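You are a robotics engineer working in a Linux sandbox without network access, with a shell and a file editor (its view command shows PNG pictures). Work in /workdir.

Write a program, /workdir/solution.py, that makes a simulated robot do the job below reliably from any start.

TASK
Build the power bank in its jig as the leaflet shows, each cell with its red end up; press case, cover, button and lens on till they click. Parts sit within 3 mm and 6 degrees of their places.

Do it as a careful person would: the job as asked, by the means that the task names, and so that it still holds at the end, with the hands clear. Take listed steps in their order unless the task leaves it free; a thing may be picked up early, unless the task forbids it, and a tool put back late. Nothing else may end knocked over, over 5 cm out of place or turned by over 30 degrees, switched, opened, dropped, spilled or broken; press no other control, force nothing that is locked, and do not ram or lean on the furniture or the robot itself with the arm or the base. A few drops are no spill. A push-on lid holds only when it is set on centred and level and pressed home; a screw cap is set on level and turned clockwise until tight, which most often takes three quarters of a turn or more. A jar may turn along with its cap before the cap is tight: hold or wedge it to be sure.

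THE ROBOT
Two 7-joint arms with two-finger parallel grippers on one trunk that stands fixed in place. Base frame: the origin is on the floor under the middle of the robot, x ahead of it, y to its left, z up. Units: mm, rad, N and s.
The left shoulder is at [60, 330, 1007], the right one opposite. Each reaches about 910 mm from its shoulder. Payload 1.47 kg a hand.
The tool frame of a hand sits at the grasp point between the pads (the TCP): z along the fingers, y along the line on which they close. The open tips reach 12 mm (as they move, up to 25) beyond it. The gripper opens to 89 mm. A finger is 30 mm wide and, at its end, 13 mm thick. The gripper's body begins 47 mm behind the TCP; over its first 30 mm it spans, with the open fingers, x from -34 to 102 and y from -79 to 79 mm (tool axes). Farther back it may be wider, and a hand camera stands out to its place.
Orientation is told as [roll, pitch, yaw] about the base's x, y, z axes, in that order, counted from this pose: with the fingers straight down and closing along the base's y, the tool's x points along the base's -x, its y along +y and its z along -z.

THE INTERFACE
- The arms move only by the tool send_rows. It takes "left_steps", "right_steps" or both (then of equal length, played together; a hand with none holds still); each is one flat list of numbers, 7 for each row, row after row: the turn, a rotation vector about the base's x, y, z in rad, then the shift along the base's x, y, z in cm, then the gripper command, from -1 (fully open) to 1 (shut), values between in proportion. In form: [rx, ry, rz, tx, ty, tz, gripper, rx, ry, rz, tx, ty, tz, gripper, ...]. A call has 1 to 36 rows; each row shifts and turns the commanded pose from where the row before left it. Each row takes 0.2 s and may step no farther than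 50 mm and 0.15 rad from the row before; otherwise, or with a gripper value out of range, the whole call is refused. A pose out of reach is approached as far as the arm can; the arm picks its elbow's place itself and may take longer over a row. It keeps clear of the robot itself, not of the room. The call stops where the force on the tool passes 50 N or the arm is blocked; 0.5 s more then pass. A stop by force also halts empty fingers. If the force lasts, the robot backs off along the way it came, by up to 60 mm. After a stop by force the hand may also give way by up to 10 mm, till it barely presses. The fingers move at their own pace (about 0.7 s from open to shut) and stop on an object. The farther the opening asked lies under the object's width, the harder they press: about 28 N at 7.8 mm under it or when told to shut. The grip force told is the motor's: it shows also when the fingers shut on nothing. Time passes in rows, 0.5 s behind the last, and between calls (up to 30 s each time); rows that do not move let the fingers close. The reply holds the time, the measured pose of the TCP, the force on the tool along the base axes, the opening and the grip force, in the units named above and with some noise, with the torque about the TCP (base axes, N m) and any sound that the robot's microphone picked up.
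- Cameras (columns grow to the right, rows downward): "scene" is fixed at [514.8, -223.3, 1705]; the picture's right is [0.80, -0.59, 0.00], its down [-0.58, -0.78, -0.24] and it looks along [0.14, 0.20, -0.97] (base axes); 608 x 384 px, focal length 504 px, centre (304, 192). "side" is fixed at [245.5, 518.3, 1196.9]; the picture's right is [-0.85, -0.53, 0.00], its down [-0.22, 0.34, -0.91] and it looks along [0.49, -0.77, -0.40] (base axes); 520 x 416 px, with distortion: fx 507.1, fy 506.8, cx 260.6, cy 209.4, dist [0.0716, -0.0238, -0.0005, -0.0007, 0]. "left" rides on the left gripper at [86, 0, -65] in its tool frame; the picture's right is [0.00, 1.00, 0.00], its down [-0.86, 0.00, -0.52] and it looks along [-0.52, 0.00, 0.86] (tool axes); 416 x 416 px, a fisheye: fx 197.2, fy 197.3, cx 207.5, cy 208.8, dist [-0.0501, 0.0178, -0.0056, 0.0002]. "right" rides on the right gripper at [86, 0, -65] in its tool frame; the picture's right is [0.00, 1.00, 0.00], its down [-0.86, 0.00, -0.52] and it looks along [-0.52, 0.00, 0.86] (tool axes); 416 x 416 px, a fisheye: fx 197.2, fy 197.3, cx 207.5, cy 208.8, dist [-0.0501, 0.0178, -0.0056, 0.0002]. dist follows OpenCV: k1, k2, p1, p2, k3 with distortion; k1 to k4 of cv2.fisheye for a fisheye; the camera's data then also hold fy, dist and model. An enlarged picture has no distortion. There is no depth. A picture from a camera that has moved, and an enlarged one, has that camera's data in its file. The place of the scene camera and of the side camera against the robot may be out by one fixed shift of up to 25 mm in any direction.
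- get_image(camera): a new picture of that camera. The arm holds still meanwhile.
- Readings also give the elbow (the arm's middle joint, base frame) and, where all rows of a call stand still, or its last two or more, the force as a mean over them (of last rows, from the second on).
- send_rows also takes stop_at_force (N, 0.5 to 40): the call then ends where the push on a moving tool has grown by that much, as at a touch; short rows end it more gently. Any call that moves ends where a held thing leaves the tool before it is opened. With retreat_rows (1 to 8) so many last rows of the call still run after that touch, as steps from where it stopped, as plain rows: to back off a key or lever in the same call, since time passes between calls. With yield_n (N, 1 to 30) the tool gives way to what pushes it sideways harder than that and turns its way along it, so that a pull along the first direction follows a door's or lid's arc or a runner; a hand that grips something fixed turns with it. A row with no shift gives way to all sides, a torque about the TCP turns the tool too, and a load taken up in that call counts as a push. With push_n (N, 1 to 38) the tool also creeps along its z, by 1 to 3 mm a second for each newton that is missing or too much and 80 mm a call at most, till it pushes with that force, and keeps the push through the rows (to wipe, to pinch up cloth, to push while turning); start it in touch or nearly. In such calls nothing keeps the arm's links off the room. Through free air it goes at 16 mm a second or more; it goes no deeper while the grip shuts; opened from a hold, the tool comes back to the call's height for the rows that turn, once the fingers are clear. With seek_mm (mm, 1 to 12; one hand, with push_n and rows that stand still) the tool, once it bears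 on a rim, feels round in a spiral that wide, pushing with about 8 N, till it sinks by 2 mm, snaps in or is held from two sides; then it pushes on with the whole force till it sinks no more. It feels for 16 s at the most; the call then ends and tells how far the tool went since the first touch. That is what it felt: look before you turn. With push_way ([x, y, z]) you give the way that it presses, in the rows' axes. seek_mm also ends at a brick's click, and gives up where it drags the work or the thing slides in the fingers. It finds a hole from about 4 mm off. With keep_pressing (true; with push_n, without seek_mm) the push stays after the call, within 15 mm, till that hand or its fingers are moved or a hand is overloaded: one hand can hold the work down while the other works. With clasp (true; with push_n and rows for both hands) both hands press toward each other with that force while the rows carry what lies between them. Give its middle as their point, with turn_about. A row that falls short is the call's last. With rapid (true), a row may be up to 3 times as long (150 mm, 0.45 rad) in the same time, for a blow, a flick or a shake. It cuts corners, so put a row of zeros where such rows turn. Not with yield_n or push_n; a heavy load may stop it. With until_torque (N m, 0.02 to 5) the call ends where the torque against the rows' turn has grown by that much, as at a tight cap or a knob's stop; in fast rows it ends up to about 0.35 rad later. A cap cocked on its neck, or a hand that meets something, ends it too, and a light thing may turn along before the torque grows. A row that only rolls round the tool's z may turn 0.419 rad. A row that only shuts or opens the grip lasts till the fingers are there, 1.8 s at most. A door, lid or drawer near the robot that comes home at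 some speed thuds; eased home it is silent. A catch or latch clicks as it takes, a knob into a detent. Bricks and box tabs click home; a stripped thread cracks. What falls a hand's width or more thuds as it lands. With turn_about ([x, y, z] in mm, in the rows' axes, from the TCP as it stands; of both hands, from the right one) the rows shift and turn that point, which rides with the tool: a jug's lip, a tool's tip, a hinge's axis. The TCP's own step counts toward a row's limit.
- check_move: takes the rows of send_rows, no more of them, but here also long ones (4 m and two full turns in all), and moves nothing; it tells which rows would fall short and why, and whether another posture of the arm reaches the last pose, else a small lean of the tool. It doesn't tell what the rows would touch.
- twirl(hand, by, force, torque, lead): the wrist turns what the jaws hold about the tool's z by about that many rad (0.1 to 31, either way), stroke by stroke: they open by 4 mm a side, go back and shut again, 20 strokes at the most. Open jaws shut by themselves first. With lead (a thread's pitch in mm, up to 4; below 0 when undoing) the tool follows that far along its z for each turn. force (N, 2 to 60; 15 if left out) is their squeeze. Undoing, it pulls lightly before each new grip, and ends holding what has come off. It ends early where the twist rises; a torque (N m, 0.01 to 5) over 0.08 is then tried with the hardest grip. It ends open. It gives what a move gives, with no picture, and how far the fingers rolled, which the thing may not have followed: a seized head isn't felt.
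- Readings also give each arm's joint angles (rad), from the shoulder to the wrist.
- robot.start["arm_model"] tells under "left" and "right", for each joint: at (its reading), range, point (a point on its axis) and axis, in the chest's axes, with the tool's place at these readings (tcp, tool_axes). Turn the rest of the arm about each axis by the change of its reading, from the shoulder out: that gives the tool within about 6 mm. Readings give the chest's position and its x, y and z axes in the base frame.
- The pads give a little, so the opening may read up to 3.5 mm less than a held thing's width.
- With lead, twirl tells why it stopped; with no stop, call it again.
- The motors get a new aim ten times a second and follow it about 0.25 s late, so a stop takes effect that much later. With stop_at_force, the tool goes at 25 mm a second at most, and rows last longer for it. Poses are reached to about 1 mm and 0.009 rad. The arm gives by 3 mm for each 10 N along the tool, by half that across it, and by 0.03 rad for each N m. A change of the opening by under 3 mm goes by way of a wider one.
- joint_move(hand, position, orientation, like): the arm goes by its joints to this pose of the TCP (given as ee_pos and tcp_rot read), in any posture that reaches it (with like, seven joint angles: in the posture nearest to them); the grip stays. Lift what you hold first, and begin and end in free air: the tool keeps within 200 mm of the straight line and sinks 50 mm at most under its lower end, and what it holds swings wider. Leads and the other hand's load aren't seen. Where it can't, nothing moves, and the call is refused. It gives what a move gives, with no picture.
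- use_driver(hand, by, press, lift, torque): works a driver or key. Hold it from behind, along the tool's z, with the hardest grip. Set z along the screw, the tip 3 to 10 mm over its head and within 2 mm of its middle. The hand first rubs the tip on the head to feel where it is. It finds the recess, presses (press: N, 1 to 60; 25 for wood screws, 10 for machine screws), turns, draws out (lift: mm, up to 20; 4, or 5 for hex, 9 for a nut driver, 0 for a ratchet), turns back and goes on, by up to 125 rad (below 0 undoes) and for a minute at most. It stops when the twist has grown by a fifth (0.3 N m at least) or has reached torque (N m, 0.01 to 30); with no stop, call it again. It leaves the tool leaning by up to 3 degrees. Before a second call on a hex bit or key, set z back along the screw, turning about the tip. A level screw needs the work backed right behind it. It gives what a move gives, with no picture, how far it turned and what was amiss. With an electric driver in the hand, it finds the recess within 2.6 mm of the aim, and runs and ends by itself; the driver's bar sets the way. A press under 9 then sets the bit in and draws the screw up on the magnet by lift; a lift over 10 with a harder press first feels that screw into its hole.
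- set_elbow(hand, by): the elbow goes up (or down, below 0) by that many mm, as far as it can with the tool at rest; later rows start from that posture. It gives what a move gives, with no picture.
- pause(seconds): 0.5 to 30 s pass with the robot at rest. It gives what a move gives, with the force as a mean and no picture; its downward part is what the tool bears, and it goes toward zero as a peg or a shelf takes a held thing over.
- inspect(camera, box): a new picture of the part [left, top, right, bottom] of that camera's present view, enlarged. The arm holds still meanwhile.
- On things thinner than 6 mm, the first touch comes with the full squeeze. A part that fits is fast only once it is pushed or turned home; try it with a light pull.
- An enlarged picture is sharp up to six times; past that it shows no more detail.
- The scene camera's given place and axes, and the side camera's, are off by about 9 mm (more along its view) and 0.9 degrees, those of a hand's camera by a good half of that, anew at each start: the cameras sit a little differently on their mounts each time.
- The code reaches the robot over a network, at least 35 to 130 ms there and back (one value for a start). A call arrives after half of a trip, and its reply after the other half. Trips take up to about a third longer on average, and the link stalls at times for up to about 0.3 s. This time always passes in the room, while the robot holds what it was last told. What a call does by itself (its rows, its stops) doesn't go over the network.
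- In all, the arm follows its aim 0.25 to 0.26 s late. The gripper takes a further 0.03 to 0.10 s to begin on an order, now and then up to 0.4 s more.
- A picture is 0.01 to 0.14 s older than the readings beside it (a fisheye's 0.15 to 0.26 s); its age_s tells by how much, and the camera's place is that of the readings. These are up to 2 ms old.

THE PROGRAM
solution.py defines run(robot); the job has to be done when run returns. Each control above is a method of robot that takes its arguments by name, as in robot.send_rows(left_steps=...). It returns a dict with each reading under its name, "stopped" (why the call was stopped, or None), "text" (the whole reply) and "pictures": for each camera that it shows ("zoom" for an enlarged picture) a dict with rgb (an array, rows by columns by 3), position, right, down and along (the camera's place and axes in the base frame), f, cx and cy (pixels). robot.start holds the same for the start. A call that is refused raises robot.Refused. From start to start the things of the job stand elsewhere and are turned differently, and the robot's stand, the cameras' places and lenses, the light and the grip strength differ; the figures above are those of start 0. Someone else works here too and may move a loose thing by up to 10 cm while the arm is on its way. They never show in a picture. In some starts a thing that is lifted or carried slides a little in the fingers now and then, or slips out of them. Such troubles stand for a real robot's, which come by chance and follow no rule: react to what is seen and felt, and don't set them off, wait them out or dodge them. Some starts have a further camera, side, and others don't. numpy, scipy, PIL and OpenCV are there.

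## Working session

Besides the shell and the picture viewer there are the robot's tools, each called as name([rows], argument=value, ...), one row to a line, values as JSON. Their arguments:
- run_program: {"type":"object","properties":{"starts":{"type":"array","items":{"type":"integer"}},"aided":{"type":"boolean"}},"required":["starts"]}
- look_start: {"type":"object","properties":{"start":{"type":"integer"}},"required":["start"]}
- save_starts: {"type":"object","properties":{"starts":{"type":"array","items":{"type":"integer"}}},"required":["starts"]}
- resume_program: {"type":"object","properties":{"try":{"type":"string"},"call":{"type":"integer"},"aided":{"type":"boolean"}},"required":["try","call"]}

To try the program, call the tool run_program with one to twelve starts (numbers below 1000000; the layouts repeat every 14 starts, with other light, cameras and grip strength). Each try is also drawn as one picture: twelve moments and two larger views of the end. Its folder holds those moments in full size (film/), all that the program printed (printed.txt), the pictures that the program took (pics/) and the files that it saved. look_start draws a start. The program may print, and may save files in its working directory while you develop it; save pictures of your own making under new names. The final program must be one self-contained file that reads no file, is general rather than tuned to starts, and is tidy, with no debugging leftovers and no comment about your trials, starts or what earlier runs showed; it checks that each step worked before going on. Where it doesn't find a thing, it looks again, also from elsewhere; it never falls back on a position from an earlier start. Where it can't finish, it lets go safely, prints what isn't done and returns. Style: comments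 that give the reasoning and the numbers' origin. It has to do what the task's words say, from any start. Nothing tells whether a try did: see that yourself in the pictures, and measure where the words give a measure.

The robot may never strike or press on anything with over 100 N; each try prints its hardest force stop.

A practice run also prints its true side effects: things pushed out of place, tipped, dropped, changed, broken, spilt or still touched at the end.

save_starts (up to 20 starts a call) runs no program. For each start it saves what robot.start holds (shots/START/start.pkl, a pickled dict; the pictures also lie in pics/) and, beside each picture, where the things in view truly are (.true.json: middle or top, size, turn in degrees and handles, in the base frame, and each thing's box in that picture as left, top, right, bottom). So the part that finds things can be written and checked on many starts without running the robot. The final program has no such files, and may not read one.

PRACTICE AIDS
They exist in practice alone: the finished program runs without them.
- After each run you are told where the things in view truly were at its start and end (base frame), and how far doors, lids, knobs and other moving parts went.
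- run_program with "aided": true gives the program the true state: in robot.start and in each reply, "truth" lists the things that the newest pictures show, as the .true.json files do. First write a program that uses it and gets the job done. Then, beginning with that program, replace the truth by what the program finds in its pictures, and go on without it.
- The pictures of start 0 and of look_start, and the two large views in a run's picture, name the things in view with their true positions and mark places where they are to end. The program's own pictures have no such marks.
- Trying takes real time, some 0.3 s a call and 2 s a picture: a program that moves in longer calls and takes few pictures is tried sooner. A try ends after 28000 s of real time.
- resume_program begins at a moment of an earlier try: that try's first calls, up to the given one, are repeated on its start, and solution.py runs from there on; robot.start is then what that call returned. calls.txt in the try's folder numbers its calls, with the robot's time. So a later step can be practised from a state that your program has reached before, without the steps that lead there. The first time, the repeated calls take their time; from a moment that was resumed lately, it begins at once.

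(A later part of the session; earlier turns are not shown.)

```bash
cd /workdir && ls -la && ls src runs 2>/dev/null && wc -l src/*.py
```

```text
total 150368
drwxr-xr-x  7 agent agent      4096 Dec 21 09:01 .
drwxr-xr-x 22 root  root       4096 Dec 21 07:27 ..
-rw-r--r--  1 agent agent 153725913 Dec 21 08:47 V9.pkl
-rwxr-xr-x  1 agent agent       391 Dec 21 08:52 build.sh
-rwxr-xr-x  1 agent agent        88 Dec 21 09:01 bx.sh
-rw-r--r--  1 agent agent      3555 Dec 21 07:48 cal0.py
-rw-r--r--  1 agent agent      1473 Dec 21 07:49 cal1.py
-rw-r--r--  1 agent agent       458 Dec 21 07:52 cal_s0.pkl
-rw-r--r--  1 agent agent       432 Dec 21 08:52 d1.py
-rw-r--r--  1 agent agent       275 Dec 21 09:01 d2.py
-rw-r--r--  1 agent agent      2676 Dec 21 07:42 dev0.py
-rw-r--r--  1 agent agent      2187 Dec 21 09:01 exp.py
-rw-r--r--  1 agent agent      3337 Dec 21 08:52 harness.py
-rw-r--r--  1 agent agent     47044 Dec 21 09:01 lib.py
-rw-r--r--  1 agent agent      1922 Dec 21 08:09 m1.py
-rw-r--r--  1 agent agent       327 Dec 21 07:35 mont.py
-rw-r--r--  1 agent agent      1227 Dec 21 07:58 ortho.py
drwxr-xr-x  2 agent agent      4096 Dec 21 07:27 pics
drwxr-xr-x 15 agent agent      4096 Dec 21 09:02 runs
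drwxr-xr-x 16 agent agent      4096 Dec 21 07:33 shots
-rw-r--r--  1 agent agent     68058 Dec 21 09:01 solution.py
drwxr-xr-x  2 agent agent      4096 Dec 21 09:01 src
drwxr-xr-x  3 agent agent      4096 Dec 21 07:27 start0
-rw-r--r--  1 agent agent       370 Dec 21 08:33 sv.py
-rw-r--r--  1 agent agent      1032 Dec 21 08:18 t1.py
-rw-r--r--  1 agent agent       860 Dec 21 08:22 t2.py
-rw-r--r--  1 agent agent      3112 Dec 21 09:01 t3.py
-rw-r--r--  1 agent agent      1128 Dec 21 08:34 t4.py
-rw-r--r--  1 agent agent       776 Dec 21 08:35 t5.py
-rw-r--r--  1 agent agent      1955 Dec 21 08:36 t6.py
-rw-r--r--  1 agent agent       758 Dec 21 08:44 t7.py
-rw-r--r--  1 agent agent       327 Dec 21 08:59 t8.py
-rw-r--r--  1 agent agent      2209 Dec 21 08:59 vt.py
runs:
002_start0
003_start0
004_start0
005_start0
006_start0
007_start0
008_start0
009_start0
010_start0
011_start0
011_start10
011_start4
012_start0

src:
00_head.py
10_parts.py
20_vision.py
25_gripper.py
30_arm.py
40_bench.py
50_handling.py
   83 src/00_head.py
  122 src/10_parts.py
  207 src/20_vision.py
   67 src/25_gripper.py
  149 src/30_arm.py
  217 src/40_bench.py
   71 src/50_handling.py
  916 total
```

```bash
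cd /workdir && cat src/00_head.py src/10_parts.py src/20_vision.py
```

```text
"""Builds the eight-cell power bank in its jig.

Lengths are in mm and angles in degrees unless a name says otherwise. A pose is a 4x4 matrix.
A part's frame sits in the middle of its top face, x along its length, z up.
"""
import functools
import itertools

import cv2
import numpy as np
from scipy import fft, ndimage
from scipy.optimize import least_squares
from scipy.spatial.transform import Rotation


class Failure(Exception):
    """A step can't be done."""


# ------------------------------------------------------------------------------------ geometry

def pose(position=(0, 0, 0), axes=np.eye(3)):
    T = np.eye(4)
    T[:3, :3], T[:3, 3] = axes, position
    return T


def shift(x=0.0, y=0.0, z=0.0):
    return pose((x, y, z))


def turn(axis, degrees):
    return pose(axes=Rotation.from_euler(axis, degrees, degrees=True).as_matrix())


def nudge(six):
    """The pose for three shifts and a rotation vector (rad)."""
    return pose(six[:3], Rotation.from_rotvec(six[3:]).as_matrix())


def six_of(T):
    return np.r_[T[:3, 3], Rotation.from_matrix(T[:3, :3]).as_rotvec()]


def inverse(T):
    return pose(-T[:3, :3].T @ T[:3, 3], T[:3, :3].T)


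def carry(T, points):
    return np.asarray(points) @ T[:3, :3].T + T[:3, 3]


def yaw_of(T):
    return np.degrees(np.arctan2(T[1, 0] - T[0, 1], T[0, 0] + T[1, 1]))


def tilt_of(T):
    return np.degrees(np.arccos(min(1.0, abs(T[2, 2]))))


def level(x, y, z, yaw=0.0):
    return shift(x, y, z) @ turn('z', yaw)


def wrap(degrees, period=360.0):
    return (degrees + period / 2) % period - period / 2


def norm(v, axis=-1):
    return np.linalg.norm(v, axis=axis)


def unit(v):
    return v / np.maximum(np.linalg.norm(v, axis=-1, keepdims=True), 1e-9)


def gap(A, B):
    return norm(A[:3, 3] - B[:3, 3])


def corners(low, high):
    return np.array(list(itertools.product(*zip(low, high))), float)


# --------------------------------------------------------------------------------------- parts
# Sizes and colours are those of the product's parts, measured in enlarged hand-camera pictures.

MAT, METAL, DARK = (178, 125, 125), (225, 220, 205), (62, 60, 55)
PITCH = 21.5
CELL_PLACES = [(x * PITCH, y * PITCH) for y in (0.5, -0.5) for x in (-1.5, -0.5, 0.5, 1.5)]


class Patch:
    """A rounded rectangle on a part's top face: a mark of that colour, or a hole if it has none.

    z is the height of its edge over the face. Only a sharp patch serves for exact measuring.
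    """

    def __init__(self, at, size, corner=None, colour=None, z=0.0, sharp=True):
        self.at, self.half = np.array(at, float), np.ones(2) * size / 2
        self.corner = min(self.half) if corner is None else corner
        self.colour, self.z, self.sharp = colour, z, sharp

    def distance(self, xy):
        q = abs(xy - self.at) - self.half + self.corner
        return norm(np.maximum(q, 0)) + np.minimum(q.max(-1), 0) - self.corner

    def rim(self):
        """Points on the edge, 1.5 mm apart, and the outward normals there."""
        core = self.half - self.corner
        arc = max(1, round(self.corner * np.pi / 2 / 1.2))
        points, normals = [], []
        for quarter in range(4):
            for angle in (quarter + (np.arange(arc) + 0.5) / arc) * np.pi / 2:
                normals.append(np.array([np.cos(angle), np.sin(angle)]))
                points.append(np.sign(normals[-1]) * core + self.corner * normals[-1])
            out = np.array([(1, 0), (0, 1), (-1, 0), (0, -1)][quarter], float)
            reach = core @ abs(out[::-1])
            for along in np.linspace(-reach, reach, int(reach / 0.75) + 2)[1:-1]:
                normals.append(out)
                points.append(out * self.half + along * out[::-1])
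        return np.c_[self.at + points, np.full(len(points), self.z)], np.c_[normals, np.zeros(len(points))]


class Shape:
    """A part as the cameras see it: a block with marks and holes, the same after `period` degrees.

    face: the size of the coloured face, where a rim in the walls' colour lies round it.
    foot: how far under the face the colour ends where a wall faces the camera; None leaves such edges out.
    depth: of its holes. rise: how far pins or ports stand over the face.
    """

    def __init__(self, name, size, corner, colour, patches=(), period=180, face=None, foot=None, wall=None,
                 depth=None, rise=0.0):
        self.name, self.size, self.colour, self.period = name, np.array(size, float), colour, period
        self.height, self.patches, self.foot, self.rise = size[2], list(patches), foot, rise
        self.depth = self.height if depth is None else depth
        self.wall = 0.75 * np.array(colour) if wall is None else wall
        self.body = Patch((0, 0), size[:2], corner)
        self.outline = self.body if face is None else Patch((0, 0), face)
        points, normals, outer = [], [], []
        for patch in [self.outline] + [p for p in self.patches if p.sharp]:
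            rim, out = patch.rim()
            free = np.ones(len(rim), bool)
            for other in self.patches:
                if other is not patch:
                    free &= other.distance(rim[:, :2]) > 0.8
            points.append(rim[free])
            normals.append(out[free] * (1 if patch is self.outline else -1))  # away from the face
            outer += [patch is self.outline] * free.sum()
        self.points, self.normals, self.outer = np.vstack(points), np.vstack(normals), np.array(outer)
        self.face = self.points - 0.9 * self.normals

    def paint(self, xy, slope):
        """The colours met by rays that cross the top plane at xy and run on by `slope` a mm of depth,
        and how far each ray passes outside the part."""
        outside = np.min([self.body.distance(xy + slope * depth)
                          for depth in np.linspace(0, self.height, 2 + int(self.height / 8))], axis=0)
        on_face = self.outline.distance(xy) < 0
        rgb = np.where(on_face[..., None], self.colour, np.where(outside[..., None] < 0, self.wall, MAT))
        for patch in self.patches:
            inside = patch.distance(xy) < 0
            if patch.colour is None:
                rgb[inside] = 0.7 * np.array(self.wall)
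                rgb[inside & (patch.distance(xy + slope * self.depth) < 0)] = 0.55 * np.array(MAT)
            else:
                rgb[inside] = patch.colour
        return rgb, outside


def contacts(diameter):
    strips = [Patch((0, y * PITCH), (3 * PITCH, 4), 0, METAL, sharp=False) for y in (-0.5, 0.5)]
    return strips + [Patch(at, diameter, colour=METAL, z=0.2) for at in CELL_PLACES]


PIN_HOLES = [Patch((x, 0), 4.85) for x in (-PITCH, PITCH)]
PORTS, BUTTON_PLACE, LENS_PLACE = [(-33, -10), (-12, -10)], (12, -10), (33, 0)

BLUE = Shape('blue contact plate', (87.3, 44.3, 1.6), 2.5, (65, 95, 175), contacts(11.8), foot=0.5)
GREY = Shape('grey cell spacer', (87.9, 45.3, 22), 2.5, (160, 155, 145), [Patch(at, 19.6, z=-1.4) for at in CELL_PLACES])
BLACK = Shape('black cell spacer', (88.4, 45.4, 11), 2, DARK, [Patch(at, 10.8) for at in CELL_PLACES], depth=3, rise=9)
RED = Shape('red contact plate', (85.8, 42.9, 1.6), 2.5, (215, 58, 48), contacts(8.8) + PIN_HOLES, foot=0.2)
YELLOW = Shape('insulating plate', (85.8, 43, 1.6), 2.5, (222, 192, 100), PIN_HOLES, foot=0.2)
BOARD = Shape('power board', (85.8, 43, 1.6), 2.5, (50, 115, 60), period=360, foot=0.2, rise=7.5, patches=PIN_HOLES + [
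    *(Patch(at, (14, 7), 0, (200, 200, 210), sharp=False) for at in PORTS),
    Patch(LENS_PLACE, 6, colour=METAL, sharp=False),
    *(Patch(at, size, 0, DARK, sharp=False)
      for at, size in (((-31, 12), 10), ((-9, 11), 10), ((9, 11), (7, 9)), (BUTTON_PLACE, 6)))])
CASE = Shape('orange case', (95.7, 52.8, 74), 4.5, (225, 95, 35), [Patch((0, 0), (89.5, 46.5), 1.5)], wall=(200, 72, 22))
COVER = Shape('top cover', (95.9, 52.7, 6), 4.5, DARK, period=360, depth=2, patches=[
    *(Patch((x, y - 0.3), (14.5, 7.6), 0.5) for x, y in PORTS), Patch(BUTTON_PLACE, 8.7), Patch(LENS_PLACE, 12.7),
    Patch((-12, 11), (56, 6), 0, (125, 122, 112), sharp=False)])
CELL = Shape('cell', (18.3, 18.3, 0), None, (225, 70, 55), [Patch((0, 0), 7.6, colour=METAL)], period=1,
             face=14.24, foot=0, wall=(25, 130, 110))
BUTTON = Shape('button', (12.5, 12.5, 5), None, (240, 228, 210), period=1, foot=4.6)
LENS = Shape('lens', (17, 17, 0), None, METAL, [Patch((0, 0), 14, colour=(245, 232, 190), sharp=False)], period=1, foot=0)
JIG = Shape('jig', (123.5, 80.5, 8), 6, (185, 135, 80), foot=8.5, patches=[
    Patch((0, 0), (104, 60), 2, DARK, sharp=False), *(Patch((x, 0), 6.5, colour=METAL, z=0.2) for x in (-56, 56))])
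COLLAR = Shape('cell holder', (38, 38, 16), 10, DARK)

# How high each top lies over the mat at the start. Plates lie on 7 mm ribs, on the mat, or askew on both.
LIES = {JIG: 8.0, BLUE: 7.0, GREY: 22.0, CELL: 69.0, BLACK: 11.0, RED: 7.0, YELLOW: 7.0, BOARD: 5.0, CASE: 73.8,
        COVER: 6.0, BUTTON: 8.0, LENS: 8.6}
PLATES = (BLUE, RED, YELLOW, BOARD)


# -------------------------------------------------------------------------------------- vision

def tones(rgb):
    """Two colour ratios and the brightness, as logarithms: a shadow changes only the last.
    The 15 counts keep the grain of black pixels out of the ratios."""
    log = np.log(np.asarray(rgb, np.float32) + 15)
    return np.stack([log[..., 0] - log[..., 1], log[..., 2] - log[..., 1], log.mean(-1)], -1)


def likeness(tone, wanted, spread, light):
    """1 for the wanted tone, falling off with `spread` in colour and `light` in brightness.
    Strong colours pale in a shadow, so they get more room."""
    spread = spread * (1 + 1.2 * norm(wanted[:2]))
    off = (tone - wanted) / (spread, spread, light)
    return np.exp(-0.5 * (off ** 2).sum(-1))


class View:
    """An undistorted picture, its camera's pose, and the gripper that may hide a part of it."""

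    def __init__(self, picture, tool=None, opening=0.0):
        u, _, vt = np.linalg.svd(np.c_[picture['right'], picture['down'], picture['along']])
        self.camera = pose(picture['position'], u @ vt)
        self.rgb = picture['rgb'].astype(np.float32)
        self.f, self.centre = picture['f'], np.array([picture['cx'], picture['cy']])
        self.tool, self.opening, self.gains = tool, opening, np.ones(3, np.float32)

    def project(self, points):
        local = carry(inverse(self.camera), points)
        return local[..., :2] / np.maximum(local[..., 2:], 1.0) * self.f + self.centre

    def on_plane(self, pixels, z):
        rays = np.c_[(np.reshape(pixels, (-1, 2)) - self.centre) / self.f, np.ones(np.size(pixels) // 2)]
        rays = rays @ self.camera[:3, :3].T
        return self.camera[:3, 3] + rays * (z - self.camera[2, 3]) / rays[:, 2:]

    def colours(self, pixels):
        """The colours at a 2-D array of pixels."""
        return self.gains * cv2.remap(self.rgb, pixels.astype(np.float32), None, cv2.INTER_LINEAR,
                                      borderMode=cv2.BORDER_REPLICATE)

    def sees(self, points):
        pixels = self.project(points)
        seen = ((pixels > 3) & (pixels < np.array(self.rgb.shape[1::-1]) - 4)).all(-1)
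        if self.tool is not None:
            eye = carry(inverse(self.tool), self.camera[:3, 3])
            rays = carry(inverse(self.tool), points) - eye + 1e-9
            for low, high in finger_boxes(self.opening):
                a, b = (low - 1.0 - eye) / rays, (high + 1.0 - eye) / rays
                seen &= np.minimum(a, b).max(-1) > np.minimum(np.maximum(a, b).min(-1), 1.0)
        return seen


def grid(half_x, half_y, step):
    nx, ny = int(half_x / step), int(half_y / step)
    return step * np.stack(np.meshgrid(np.arange(-nx, nx + 1), np.arange(-ny, ny + 1), indexing='ij'), -1)


def match(view, shape, centre, reach, step, yaws=None):
    """Compares the picture with the part as it would look on the mat, its top within `reach` of
    `centre`. Gives the places tried and, for each, the best score (1 at most) and its yaw."""
    margin = 0.0 if shape is CELL else 4.0  # a cell's end is seldom seen against the mat
    aside, above = (centre - view.camera[:3, 3])[:2], view.camera[2, 3] - centre[2]
    radius = norm(shape.size[:2]) / 2
    stamp = grid(*(np.maximum(radius, (radius * above + abs(aside) * shape.height) / (above + shape.height)) + margin), step)
    slope = (stamp + aside) / above
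    pad = np.array(stamp.shape[:2]) // 2
    area = grid(*((int(reach / step) + pad + 0.5) * step), step) + centre[:2]
    points = np.dstack([area, np.full(area.shape[:2], centre[2])])
    weights = np.array([1, 1, 0.6], np.float32)  # brightness counts less, as shadows change it
    blur = 0.5 * step * view.f / norm(centre - view.camera[:3, 3])
    sharp, view.rgb = view.rgb, cv2.GaussianBlur(view.rgb, (0, 0), max(blur, 0.3))
    seen = view.sees(points)[..., None].astype(np.float32)
    picture = tones(view.colours(view.project(points))) * weights * seen
    view.rgb = sharp
    size = [fft.next_fast_len(n, True) for n in area.shape[:2]]
    inner = np.array(area.shape[:2]) - 2 * pad

    def spectrum(a):
        return fft.rfft2(a.astype(np.float32), size, axes=(0, 1))

    def correlate(product):
        return fft.irfft2(product, size, axes=(0, 1))[:inner[0], :inner[1]]

    seen_f, picture_f, power_f = spectrum(seen), spectrum(picture), spectrum((picture ** 2).sum(-1, keepdims=True))
    best, best_yaw = np.full(inner, -1.0), np.zeros(inner)
    for yaw in np.arange(0, shape.period, 7.5) if yaws is None else yaws:
        axes = turn('z', yaw)[:2, :2]
        rgb, outside = shape.paint(stamp @ axes, slope @ axes)
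        mask = (outside < margin)[..., None].astype(np.float32)
        model = tones(cv2.GaussianBlur(rgb.astype(np.float32), (0, 0), 0.6)) * weights
        model = (model - (model * mask).sum((0, 1)) / mask.sum()) * mask
        mask_f, model_f = spectrum(mask).conj(), spectrum(model).conj()
        count = np.maximum(correlate(seen_f * mask_f)[..., 0], 1)
        picture_sum, model_sum = correlate(picture_f * mask_f), correlate(seen_f * model_f)
        both = correlate((picture_f * model_f).sum(-1)) - (picture_sum * model_sum).sum(-1) / count
        spread = correlate(power_f * mask_f)[..., 0] - (picture_sum ** 2).sum(-1) / count
        # Unlike a plain correlation, this also asks for the right amount of contrast, and what is
        # out of sight earns nothing.
        score = 2 * both / (np.maximum(spread, 0) + (model ** 2).sum())
        best_yaw[score > best] = yaw
        best = np.maximum(best, score)
    return points[pad[0]:pad[0] + inner[0], pad[1]:pad[1] + inner[1]], best, best_yaw


def search(view, shape, centre, reach, yaws=None, count=1):
    """The best `count` (score, pose) for the part. A tall part's looks change with its place in the
    picture, so a wide area is taken in tiles, over which its foot shifts by 10 mm at most."""
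    centre = np.array(centre, float)
    step = 1.0 if shape.period == 1 else 3.0 if shape is CASE else 2.0
    tiles = int(np.ceil(reach * (shape.height + 1) / (view.camera[2, 3] - centre[2] + shape.height) / 10))
    found = []
    for offset in itertools.product(reach * ((2 * np.arange(tiles) + 1) / tiles - 1), repeat=2):
        points, score, yaw = match(view, shape, centre + (*offset, 0), reach / tiles + step, step, yaws)
        peaks = np.argwhere(score == ndimage.maximum_filter(score, int(10 / step) | 1))
        found += [(score[i, j], level(*points[i, j], yaw[i, j])) for i, j in peaks if score[i, j] > 0.1]
    kept = []
    for score, T in sorted(found, key=lambda item: -item[0]):
        if len(kept) < count and all(gap(T, other) > 12 for _, other in kept):
            kept.append((score, T))
    return kept


def find_edges(view, shape, T, span):
    """Looks across the part's edges, `span` mm either way, for where its colour ends. Gives the
    model points, the pixels found, the edges' normals in the picture (mm a pixel) and weights."""
    points, normals = shape.points.copy(), shape.normals
    eye = carry(inverse(T), view.camera[:3, 3])
    walled = shape.outer & (((eye - points) * normals).sum(1) > 0)
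    points[walled, 2] = -(shape.foot or 0)
    seen = view.sees(carry(T, points + normals)) & view.sees(carry(T, points - normals))
    if shape.foot is None:
        seen &= ~walled
    if seen.sum() < 8:
        return None
    points, normals, walled = points[seen], normals[seen], walled[seen]
    pixels = view.project(carry(T, points))
    along = unit(view.project(carry(T, points + 0.1 * np.cross(normals, (0, 0, 1)))) - pixels)
    across = along[:, ::-1] * (1, -1)
    across *= np.sign(((view.project(carry(T, points + 0.1 * normals)) - pixels) * across).sum(1))[:, None]
    scale = norm(eye - points) / view.f

    # The face's colour in this light, from those of its pixels that may be the part's.
    face = tones(view.colours(view.project(carry(T, shape.face[seen]))[None])[0])
    own = tones(shape.colour)
    fitting = likeness(face, own, 0.16, 0.9) > 0.3
    if fitting.mean() > 0.15:
        own = np.median(face[fitting], axis=0)

    side = 6  # half pixels on either side of an edge; the pictures blur by about one pixel
    steps = int(span / scale.mean() * 2) + 2 * side
    offsets = np.arange(-steps, steps + 1) / 2
    lines = pixels[:, None] + offsets[:, None] * across[:, None]
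    rgb = sum(view.colours(lines + k * along[:, None]) for k in (-1, 0, 1)) / 3
    tone = tones(ndimage.uniform_filter1d(rgb, side - 1, axis=1))
    before, after = np.roll(tone, side // 2 + 1, 1), np.roll(tone, -side // 2 - 1, 1)
    # A wall is darker than the face, so there only the colour can tell where its foot is.
    shaded = (walled & (points[:, 2] < -1))[:, None]
    light = np.where(shaded, 0.12, 0.6)
    contrast = np.hypot(norm((after - before)[..., :2]), light * (after - before)[..., 2])
    response = contrast * np.where(shaded, likeness(before, own, 0.12, 1.5), likeness(before, own, 0.12, 0.5))
    response *= np.exp(-0.5 * (offsets * scale[:, None] / (1.5 * span)) ** 2)
    peak = response[:, 2 * side:-2 * side].argmax(1) + 2 * side
    rows = np.arange(len(points))
    strength = response[rows, peak]
    for _ in range(2):  # the edge is where the colour is halfway between its two sides
        window = rgb[rows[:, None], peak[:, None] + np.arange(-side, side + 1)]
        first, step = window[:, :2].mean(1), window[:, -2:].mean(1) - window[:, :2].mean(1)
        share = ((window - first[:, None]) * step[:, None]).sum(-1) / ((step ** 2).sum(-1)[:, None] + 1e-6)
        exact = peak + side + 0.5 - np.clip(share, 0, 1).sum(1)
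        peak = np.clip(np.round(exact).astype(int), side, 2 * steps - side)
    weight = np.clip((strength - 0.05) / 0.12, 0, 1) * np.where(walled, 0.6, 1)
    return points, pixels + (exact - steps)[:, None] / 2 * across, across * scale[:, None], weight


def fit(views, shape, guess, leeway, span=4.0, start=None):
    """Lays the part's edges on those in the pictures. `leeway` tells how far the pose may be from the
    guess: x, y, z (mm) and about x, y, z (degrees), in the part's frame.
    Gives the pose and the share of the edges in sight that were found where it puts them."""
    leeway = np.r_[leeway[:3], np.radians(leeway[3:])]
    six = np.zeros(6) if start is None else six_of(inverse(guess) @ start)
    quality = 0.0
    for width in (span, span, span / 2, max(span / 4, 1.0), 1.0):
        edges = [(view, find_edges(view, shape, guess @ nudge(six), width)) for view in views]
        edges = [(view, *found) for view, found in edges if found]
        if not edges:
            return guess, 0.0
        weight = np.concatenate([edge[4] for edge in edges])

        def misses(six):
            T = guess @ nudge(six)
            return np.concatenate([((view.project(carry(T, points)) - pixels) * across).sum(1)
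                                   for view, points, pixels, across, _ in edges])

        for _ in range(4):
            miss = misses(six)
            slopes = np.stack([(misses(six + 1e-4 * row) - miss) / 1e-4 for row in np.eye(6)], 1)
            # Neighbouring points err alike: a picture counts as 30 readings good to 0.15 mm.
            trust = weight / (1 + (miss / (0.35 * width)) ** 2) ** 2 * 30 * len(edges) / len(miss) / 0.15 ** 2
            six -= np.linalg.solve(slopes.T @ (slopes * trust[:, None]) + np.diag(leeway ** -2.0),
                                   slopes.T @ (trust * miss) + six / leeway ** 2)
        pixel = np.concatenate([norm(edge[3]) for edge in edges])
        quality = np.mean((weight > 0.25) & (abs(misses(six)) < np.maximum(0.5, 0.8 * pixel)))
        quality *= min(1.0, len(weight) / (0.35 * len(shape.points)))
    return guess @ nudge(six), quality
```

```bash
cd /workdir && cat src/25_gripper.py src/30_arm.py
```

```text
# ------------------------------------------------------------------------------------- gripper

WIDE_OPEN = 88.9


def tip_reach(opening):
    """How far the tips reach beyond the TCP: the fingers swing on 55 mm links (12 mm open, 25 at most)."""
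    return np.sqrt(55.0 ** 2 - (opening / 2 - 9) ** 2) - 29.7


def finger_boxes(opening):
    """The fingers as (low, high) corners in the tool's frame: thin tip, thick shank, link."""
    tip, inner = tip_reach(opening), opening / 2
    boxes = []
    for half_width, thick, top, bottom in ((16, 6.3, tip - 8, tip), (16, 13, tip - 45, tip - 8), (12, 31, -50, tip - 42)):
        boxes.append((np.array([-half_width, inner, top]), np.array([half_width, inner + thick, bottom])))
        boxes.append((np.array([-half_width, -inner - thick, top]), np.array([half_width, -inner, bottom])))
    return boxes


def hand_boxes(opening):
    """The fingers, and behind them the knuckles, the body with the wrist, its cable box and the camera."""
    return finger_boxes(opening) + [(np.array(low, float), np.array(high, float)) for low, high in (
        ((-9, -79, -85), (9, 79, -42)), ((-36, -50, -130), (36, 50, -47)), ((-48, -48, -250), (48, 48, -130)),
        ((-58, -18, -125), (-30, 18, -80)), ((30, -18, -105), (108, 18, -60)))]


@functools.lru_cache
def hand_points(opening):
    """Points 5 mm apart on the edges of the hand's boxes, for finding what it would touch."""
    points = []
    for low, high in hand_boxes(opening):
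        for a, b in itertools.combinations(corners(low, high), 2):
            if np.count_nonzero(a - b) == 1:
                points.append(np.linspace(a, b, int(norm(a - b) / 5) + 2))
    return np.vstack(points)


def tool_pose(position, heading, lean=(0, 0, 0)):
    """Fingers down, the camera toward `heading`, then leaned by a level rotation vector (rad)."""
    return shift(*position) @ nudge(np.r_[0, 0, 0, lean]) @ turn('z', heading) @ turn('x', 180)


def lean_toward(azimuth, degrees):
    """The lean that swings the fingers' tips out toward that azimuth."""
    return np.radians(degrees) * np.array([np.sin(np.radians(azimuth)), -np.cos(np.radians(azimuth)), 0])


class Grip:
    """A way to hold a part: the tool's pose in the part's frame, and the openings that go with it.

    The pads close on `width` at the place `at`, with the camera toward `heading`. The tool is pitched
    about the line on which they close, and the tips' lowest corner goes `depth` under the top face.
    """

    def __init__(self, at, heading, pitch, width, depth, squeeze, room=5.0, cost=0.0):
        self.width, self.depth, self.pitch = width, depth, pitch
        self.open, self.shut = min(WIDE_OPEN, width + 2 * room), max(0.0, width - squeeze)
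        self.cost = cost + abs(pitch)
        # A pitched pad dips in with one corner only; the middle of what dips in belongs on `at`.
        slant = np.tan(np.radians(max(abs(pitch), 0.1)))
        side = 1 if pitch >= 0 else -1
        middle = (min(depth / slant, 32 * np.cos(np.radians(pitch))) - depth * slant) / 2
        self.pose = (level(*at, -depth, heading) @ shift(x=-side * middle) @ turn('y', -pitch) @ turn('x', 180)
                     @ shift(16 * side, 0, -tip_reach(width)))


# ----------------------------------------------------------------------------------------- arm

class Arm:
    """One arm with its gripper and camera."""

    LONGEST = 641.0   # shoulder to wrist; the arm model gives 649 with the elbow straight
    TWIST = 138.0     # the last joint turns 175 degrees either way, and the elbow's swing takes up to 35

    def __init__(self, robot, side):
        self.robot, self.side = robot, side
        self.sign = 1 if side == 'left' else -1
        self.shoulder = np.array(robot.start['chest position']) + (60, 330 * self.sign, 0)
        self.gains = np.ones(3, np.float32)
        self.read(robot.start)
        self.aim, self.doubt, self.grip = self.tool, 0.5, WIDE_OPEN
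        picture = robot.start['pictures'][side]
        self.mount = inverse(self.tool) @ View(picture).camera
        self.lens = np.array([[picture['f'], 0, picture['cx']], [0, picture['fy'], picture['cy']], [0, 0, 1]])
        self.distortion, self.frame = np.array(picture['dist'], float), np.array(picture['rgb'].shape[1::-1])

    def read(self, reply):
        self.reply = reply
        axes = Rotation.from_euler('xyz', reply[self.side + '_tcp_rot']).as_matrix() @ np.diag([-1.0, 1, -1])
        self.tool = pose(reply[self.side + '_ee_pos'], axes)
        self.squeeze = reply[self.side + '_finger_force']
        self.opening, self.force = reply[self.side + '_opening'], np.array(reply[self.side + '_force'])

    def azimuth(self, position):
        out = position[:2] - self.shoulder[:2]
        return np.degrees(np.arctan2(out[1], out[0]))

    def bearing(self, T, twist=0.0):
        """Heading and lean of a tool pose. The last joint is in its middle when the camera points away
        from the shoulder, so headings are counted on from there and never cross the joint's stop."""
        lean = unit(np.cross((0, 0, -1), T[:3, 2])) * np.arccos(np.clip(-T[2, 2], -1, 1))
        camera_side = Rotation.from_rotvec(-lean).apply(T[:3, 0])
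        middle = self.azimuth(T[:3, 3]) + twist
        return middle + wrap(np.degrees(np.arctan2(camera_side[1], camera_side[0])) - middle), lean

    def heading(self):
        return self.bearing(self.aim, self.sign * np.degrees(self.reply[self.side + '_joint angles'][6]))[0]

    def stretch(self, T):
        """The wrist's centre lies 247 mm behind the TCP and 76 mm to the shoulder's side (arm model)."""
        back = self.shoulder - T[:3, 3] + 247 * T[:3, 2]
        return norm(back - 76 * unit(back - (back @ T[:3, 2]) * T[:3, 2]))

    def reaches(self, T):
        return self.stretch(T) <= self.LONGEST and abs(self.bearing(T)[0] - self.azimuth(T[:3, 3])) <= self.TWIST

    def within_reach(self, T):
        """The same pose, drawn toward the shoulder as far as need be."""
        for _ in range(3):
            T = shift(*(unit(self.shoulder[:2] - T[:2, 3]) * max(0.0, self.stretch(T) - self.LONGEST - 1))) @ T
        return T

    def move(self, *targets, pace=40.0, opening=None, rest=1, **options):
        """Goes straight through the poses at `pace` mm a row, then stands for `rest` rows.
        Returns whether it went all the way."""
        self.grip = self.grip if opening is None else opening
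        poses, heading, lean = [self.aim], self.heading(), self.bearing(self.aim)[1]
        for target in targets:
            start = poses[-1][:3, 3]
            new_heading, new_lean = self.bearing(target)
            swing = np.radians(abs(new_heading - heading)) + norm(new_lean - lean)
            count = int(np.ceil(max(norm(target[:3, 3] - start) / pace, swing / 0.14, 1e-6)))
            for t in np.arange(1, count + 1) / count:
                poses.append(self.within_reach(tool_pose(
                    start + t * (target[:3, 3] - start), heading + t * (new_heading - heading), lean + t * (new_lean - lean))))
            heading, lean = new_heading, new_lean
        poses += [poses[-1]] * rest
        command = float(np.clip(1 - 2 * self.grip / WIDE_OPEN, -1, 1))
        for first in range(0, len(poses) - 1, 36):
            stretch = poses[first:first + 37]
            rows = []
            for a, b in zip(stretch, stretch[1:]):
                rows += [*Rotation.from_matrix(b[:3, :3] @ a[:3, :3].T).as_rotvec(), *(b - a)[:3, 3] / 10, command]
            self.read(self.robot.send_rows(**{self.side + '_steps': [float(v) for v in rows]}, **options))
            self.aim = stretch[-1]
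            if self.reply['stopped'] or 'push_n' in options:
                self.aim, self.doubt = self.tool, 0.5
                return not self.reply['stopped']
        # Rows are steps from the commanded pose, which no reading shows. The tool settles some 0.5 mm
        # from it, differently each time, so the estimate is a running mean of the readings.
        miss = six_of(inverse(self.aim) @ self.tool)
        if norm(miss[:3]) > 4 or norm(miss[3:]) > 0.04:
            self.aim, self.doubt = self.tool, 0.5
            return False
        if targets and norm(self.force) < 3:
            self.aim, self.doubt = self.aim @ nudge(miss * self.doubt), max(0.15, self.doubt / (1 + self.doubt))
        return True

    def set_opening(self, opening):
        self.move(opening=opening)

    def pause(self, seconds=0.5):
        self.read(self.robot.pause(seconds=seconds))

    def picture(self, points):
        """An enlarged picture that takes in the points."""
        self.pause()  # the picture is up to 0.26 s older than the readings, so the arm must have settled
        local = carry(inverse(self.tool @ self.mount), points)
        flat = np.clip(local[:, :2] / np.maximum(local[:, 2:], 10), -1.5, 1.5)
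        # The picture takes in the undistorted corners of the box, so the box is the one inside them.
        bent = cv2.fisheye.distortPoints(corners(flat.min(0), flat.max(0))[None], self.lens, self.distortion)[0]
        low = np.minimum((bent[:2, 0].max(), bent[::2, 1].max()), self.frame - 50)
        high = np.maximum((bent[2:, 0].min(), bent[1::2, 1].min()), low + 30)
        picture = self.robot.inspect(camera=self.side, box=[float(v) for v in (*low, *high)])['pictures']['zoom']
        view = View(picture, self.tool, self.opening)
        view.camera, view.gains = self.tool @ self.mount, self.gains
        return view

    def calibrate(self, views, tops):
        """Finds the camera's colour cast from the mat, and how it really sits on the hand: only with the
        true mounting do all the pictures agree on where the cells' red ends are. Gives those places."""
        tone = np.median([np.median(t[likeness(t, tones(MAT), 0.08, 0.7) > 0.4], axis=0)
                          for t in (tones(view.rgb[::4, ::4]) for view in views)], axis=0) - tones(MAT)
        self.gains = np.exp(-np.array([tone[0], 0, tone[1]]) + (tone[0] + tone[1]) / 3).astype(np.float32)
        correction = np.zeros(6)
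        for reach in (16, 4):
            seen = []
            for view in views:
                view.gains = self.gains
                for number, top in enumerate(tops):
                    for score, T in search(view, CELL, top, reach):
                        T, quality = fit([view], CELL, T, (3, 3, 2, 0.1, 0.1, 0.1), span=1.5)
                        if score > 0.4 and quality > 0.8:
                            seen.append((view, number, view.project(T[:3, 3]), gap(view.camera, T) / view.f))

            def misses(unknowns):
                for view in views:
                    view.camera = view.tool @ self.mount @ nudge(unknowns[:6])
                places = unknowns[6:].reshape(-1, 3)
                # The weak pull toward the first guess only settles what the pictures leave open.
                return np.concatenate([(view.project(places[number]) - pixel) * scale for view, number, pixel, scale in seen]
                                      + [unknowns[:6] * (0.01, 0.01, 0.01, 3, 3, 3), 0.002 * (places - tops).ravel()])

            unknowns = np.r_[correction, tops.ravel()]
            for robust in (2.0, 0.2):
                unknowns = least_squares(misses, unknowns, x_scale='jac', loss='cauchy', f_scale=robust).x
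            miss = np.median(abs(misses(unknowns)[:2 * len(seen)])) if seen else np.inf
            correction, tops = unknowns[:6], unknowns[6:].reshape(-1, 3)
        print(f'{self.side} camera: {len(seen)} sightings agree to {miss:.2f} mm')
        if len(seen) < 20 or miss > 0.4:
            raise Failure(f'the {self.side} camera could not be calibrated')
        self.mount = self.mount @ nudge(correction)
        return tops
```

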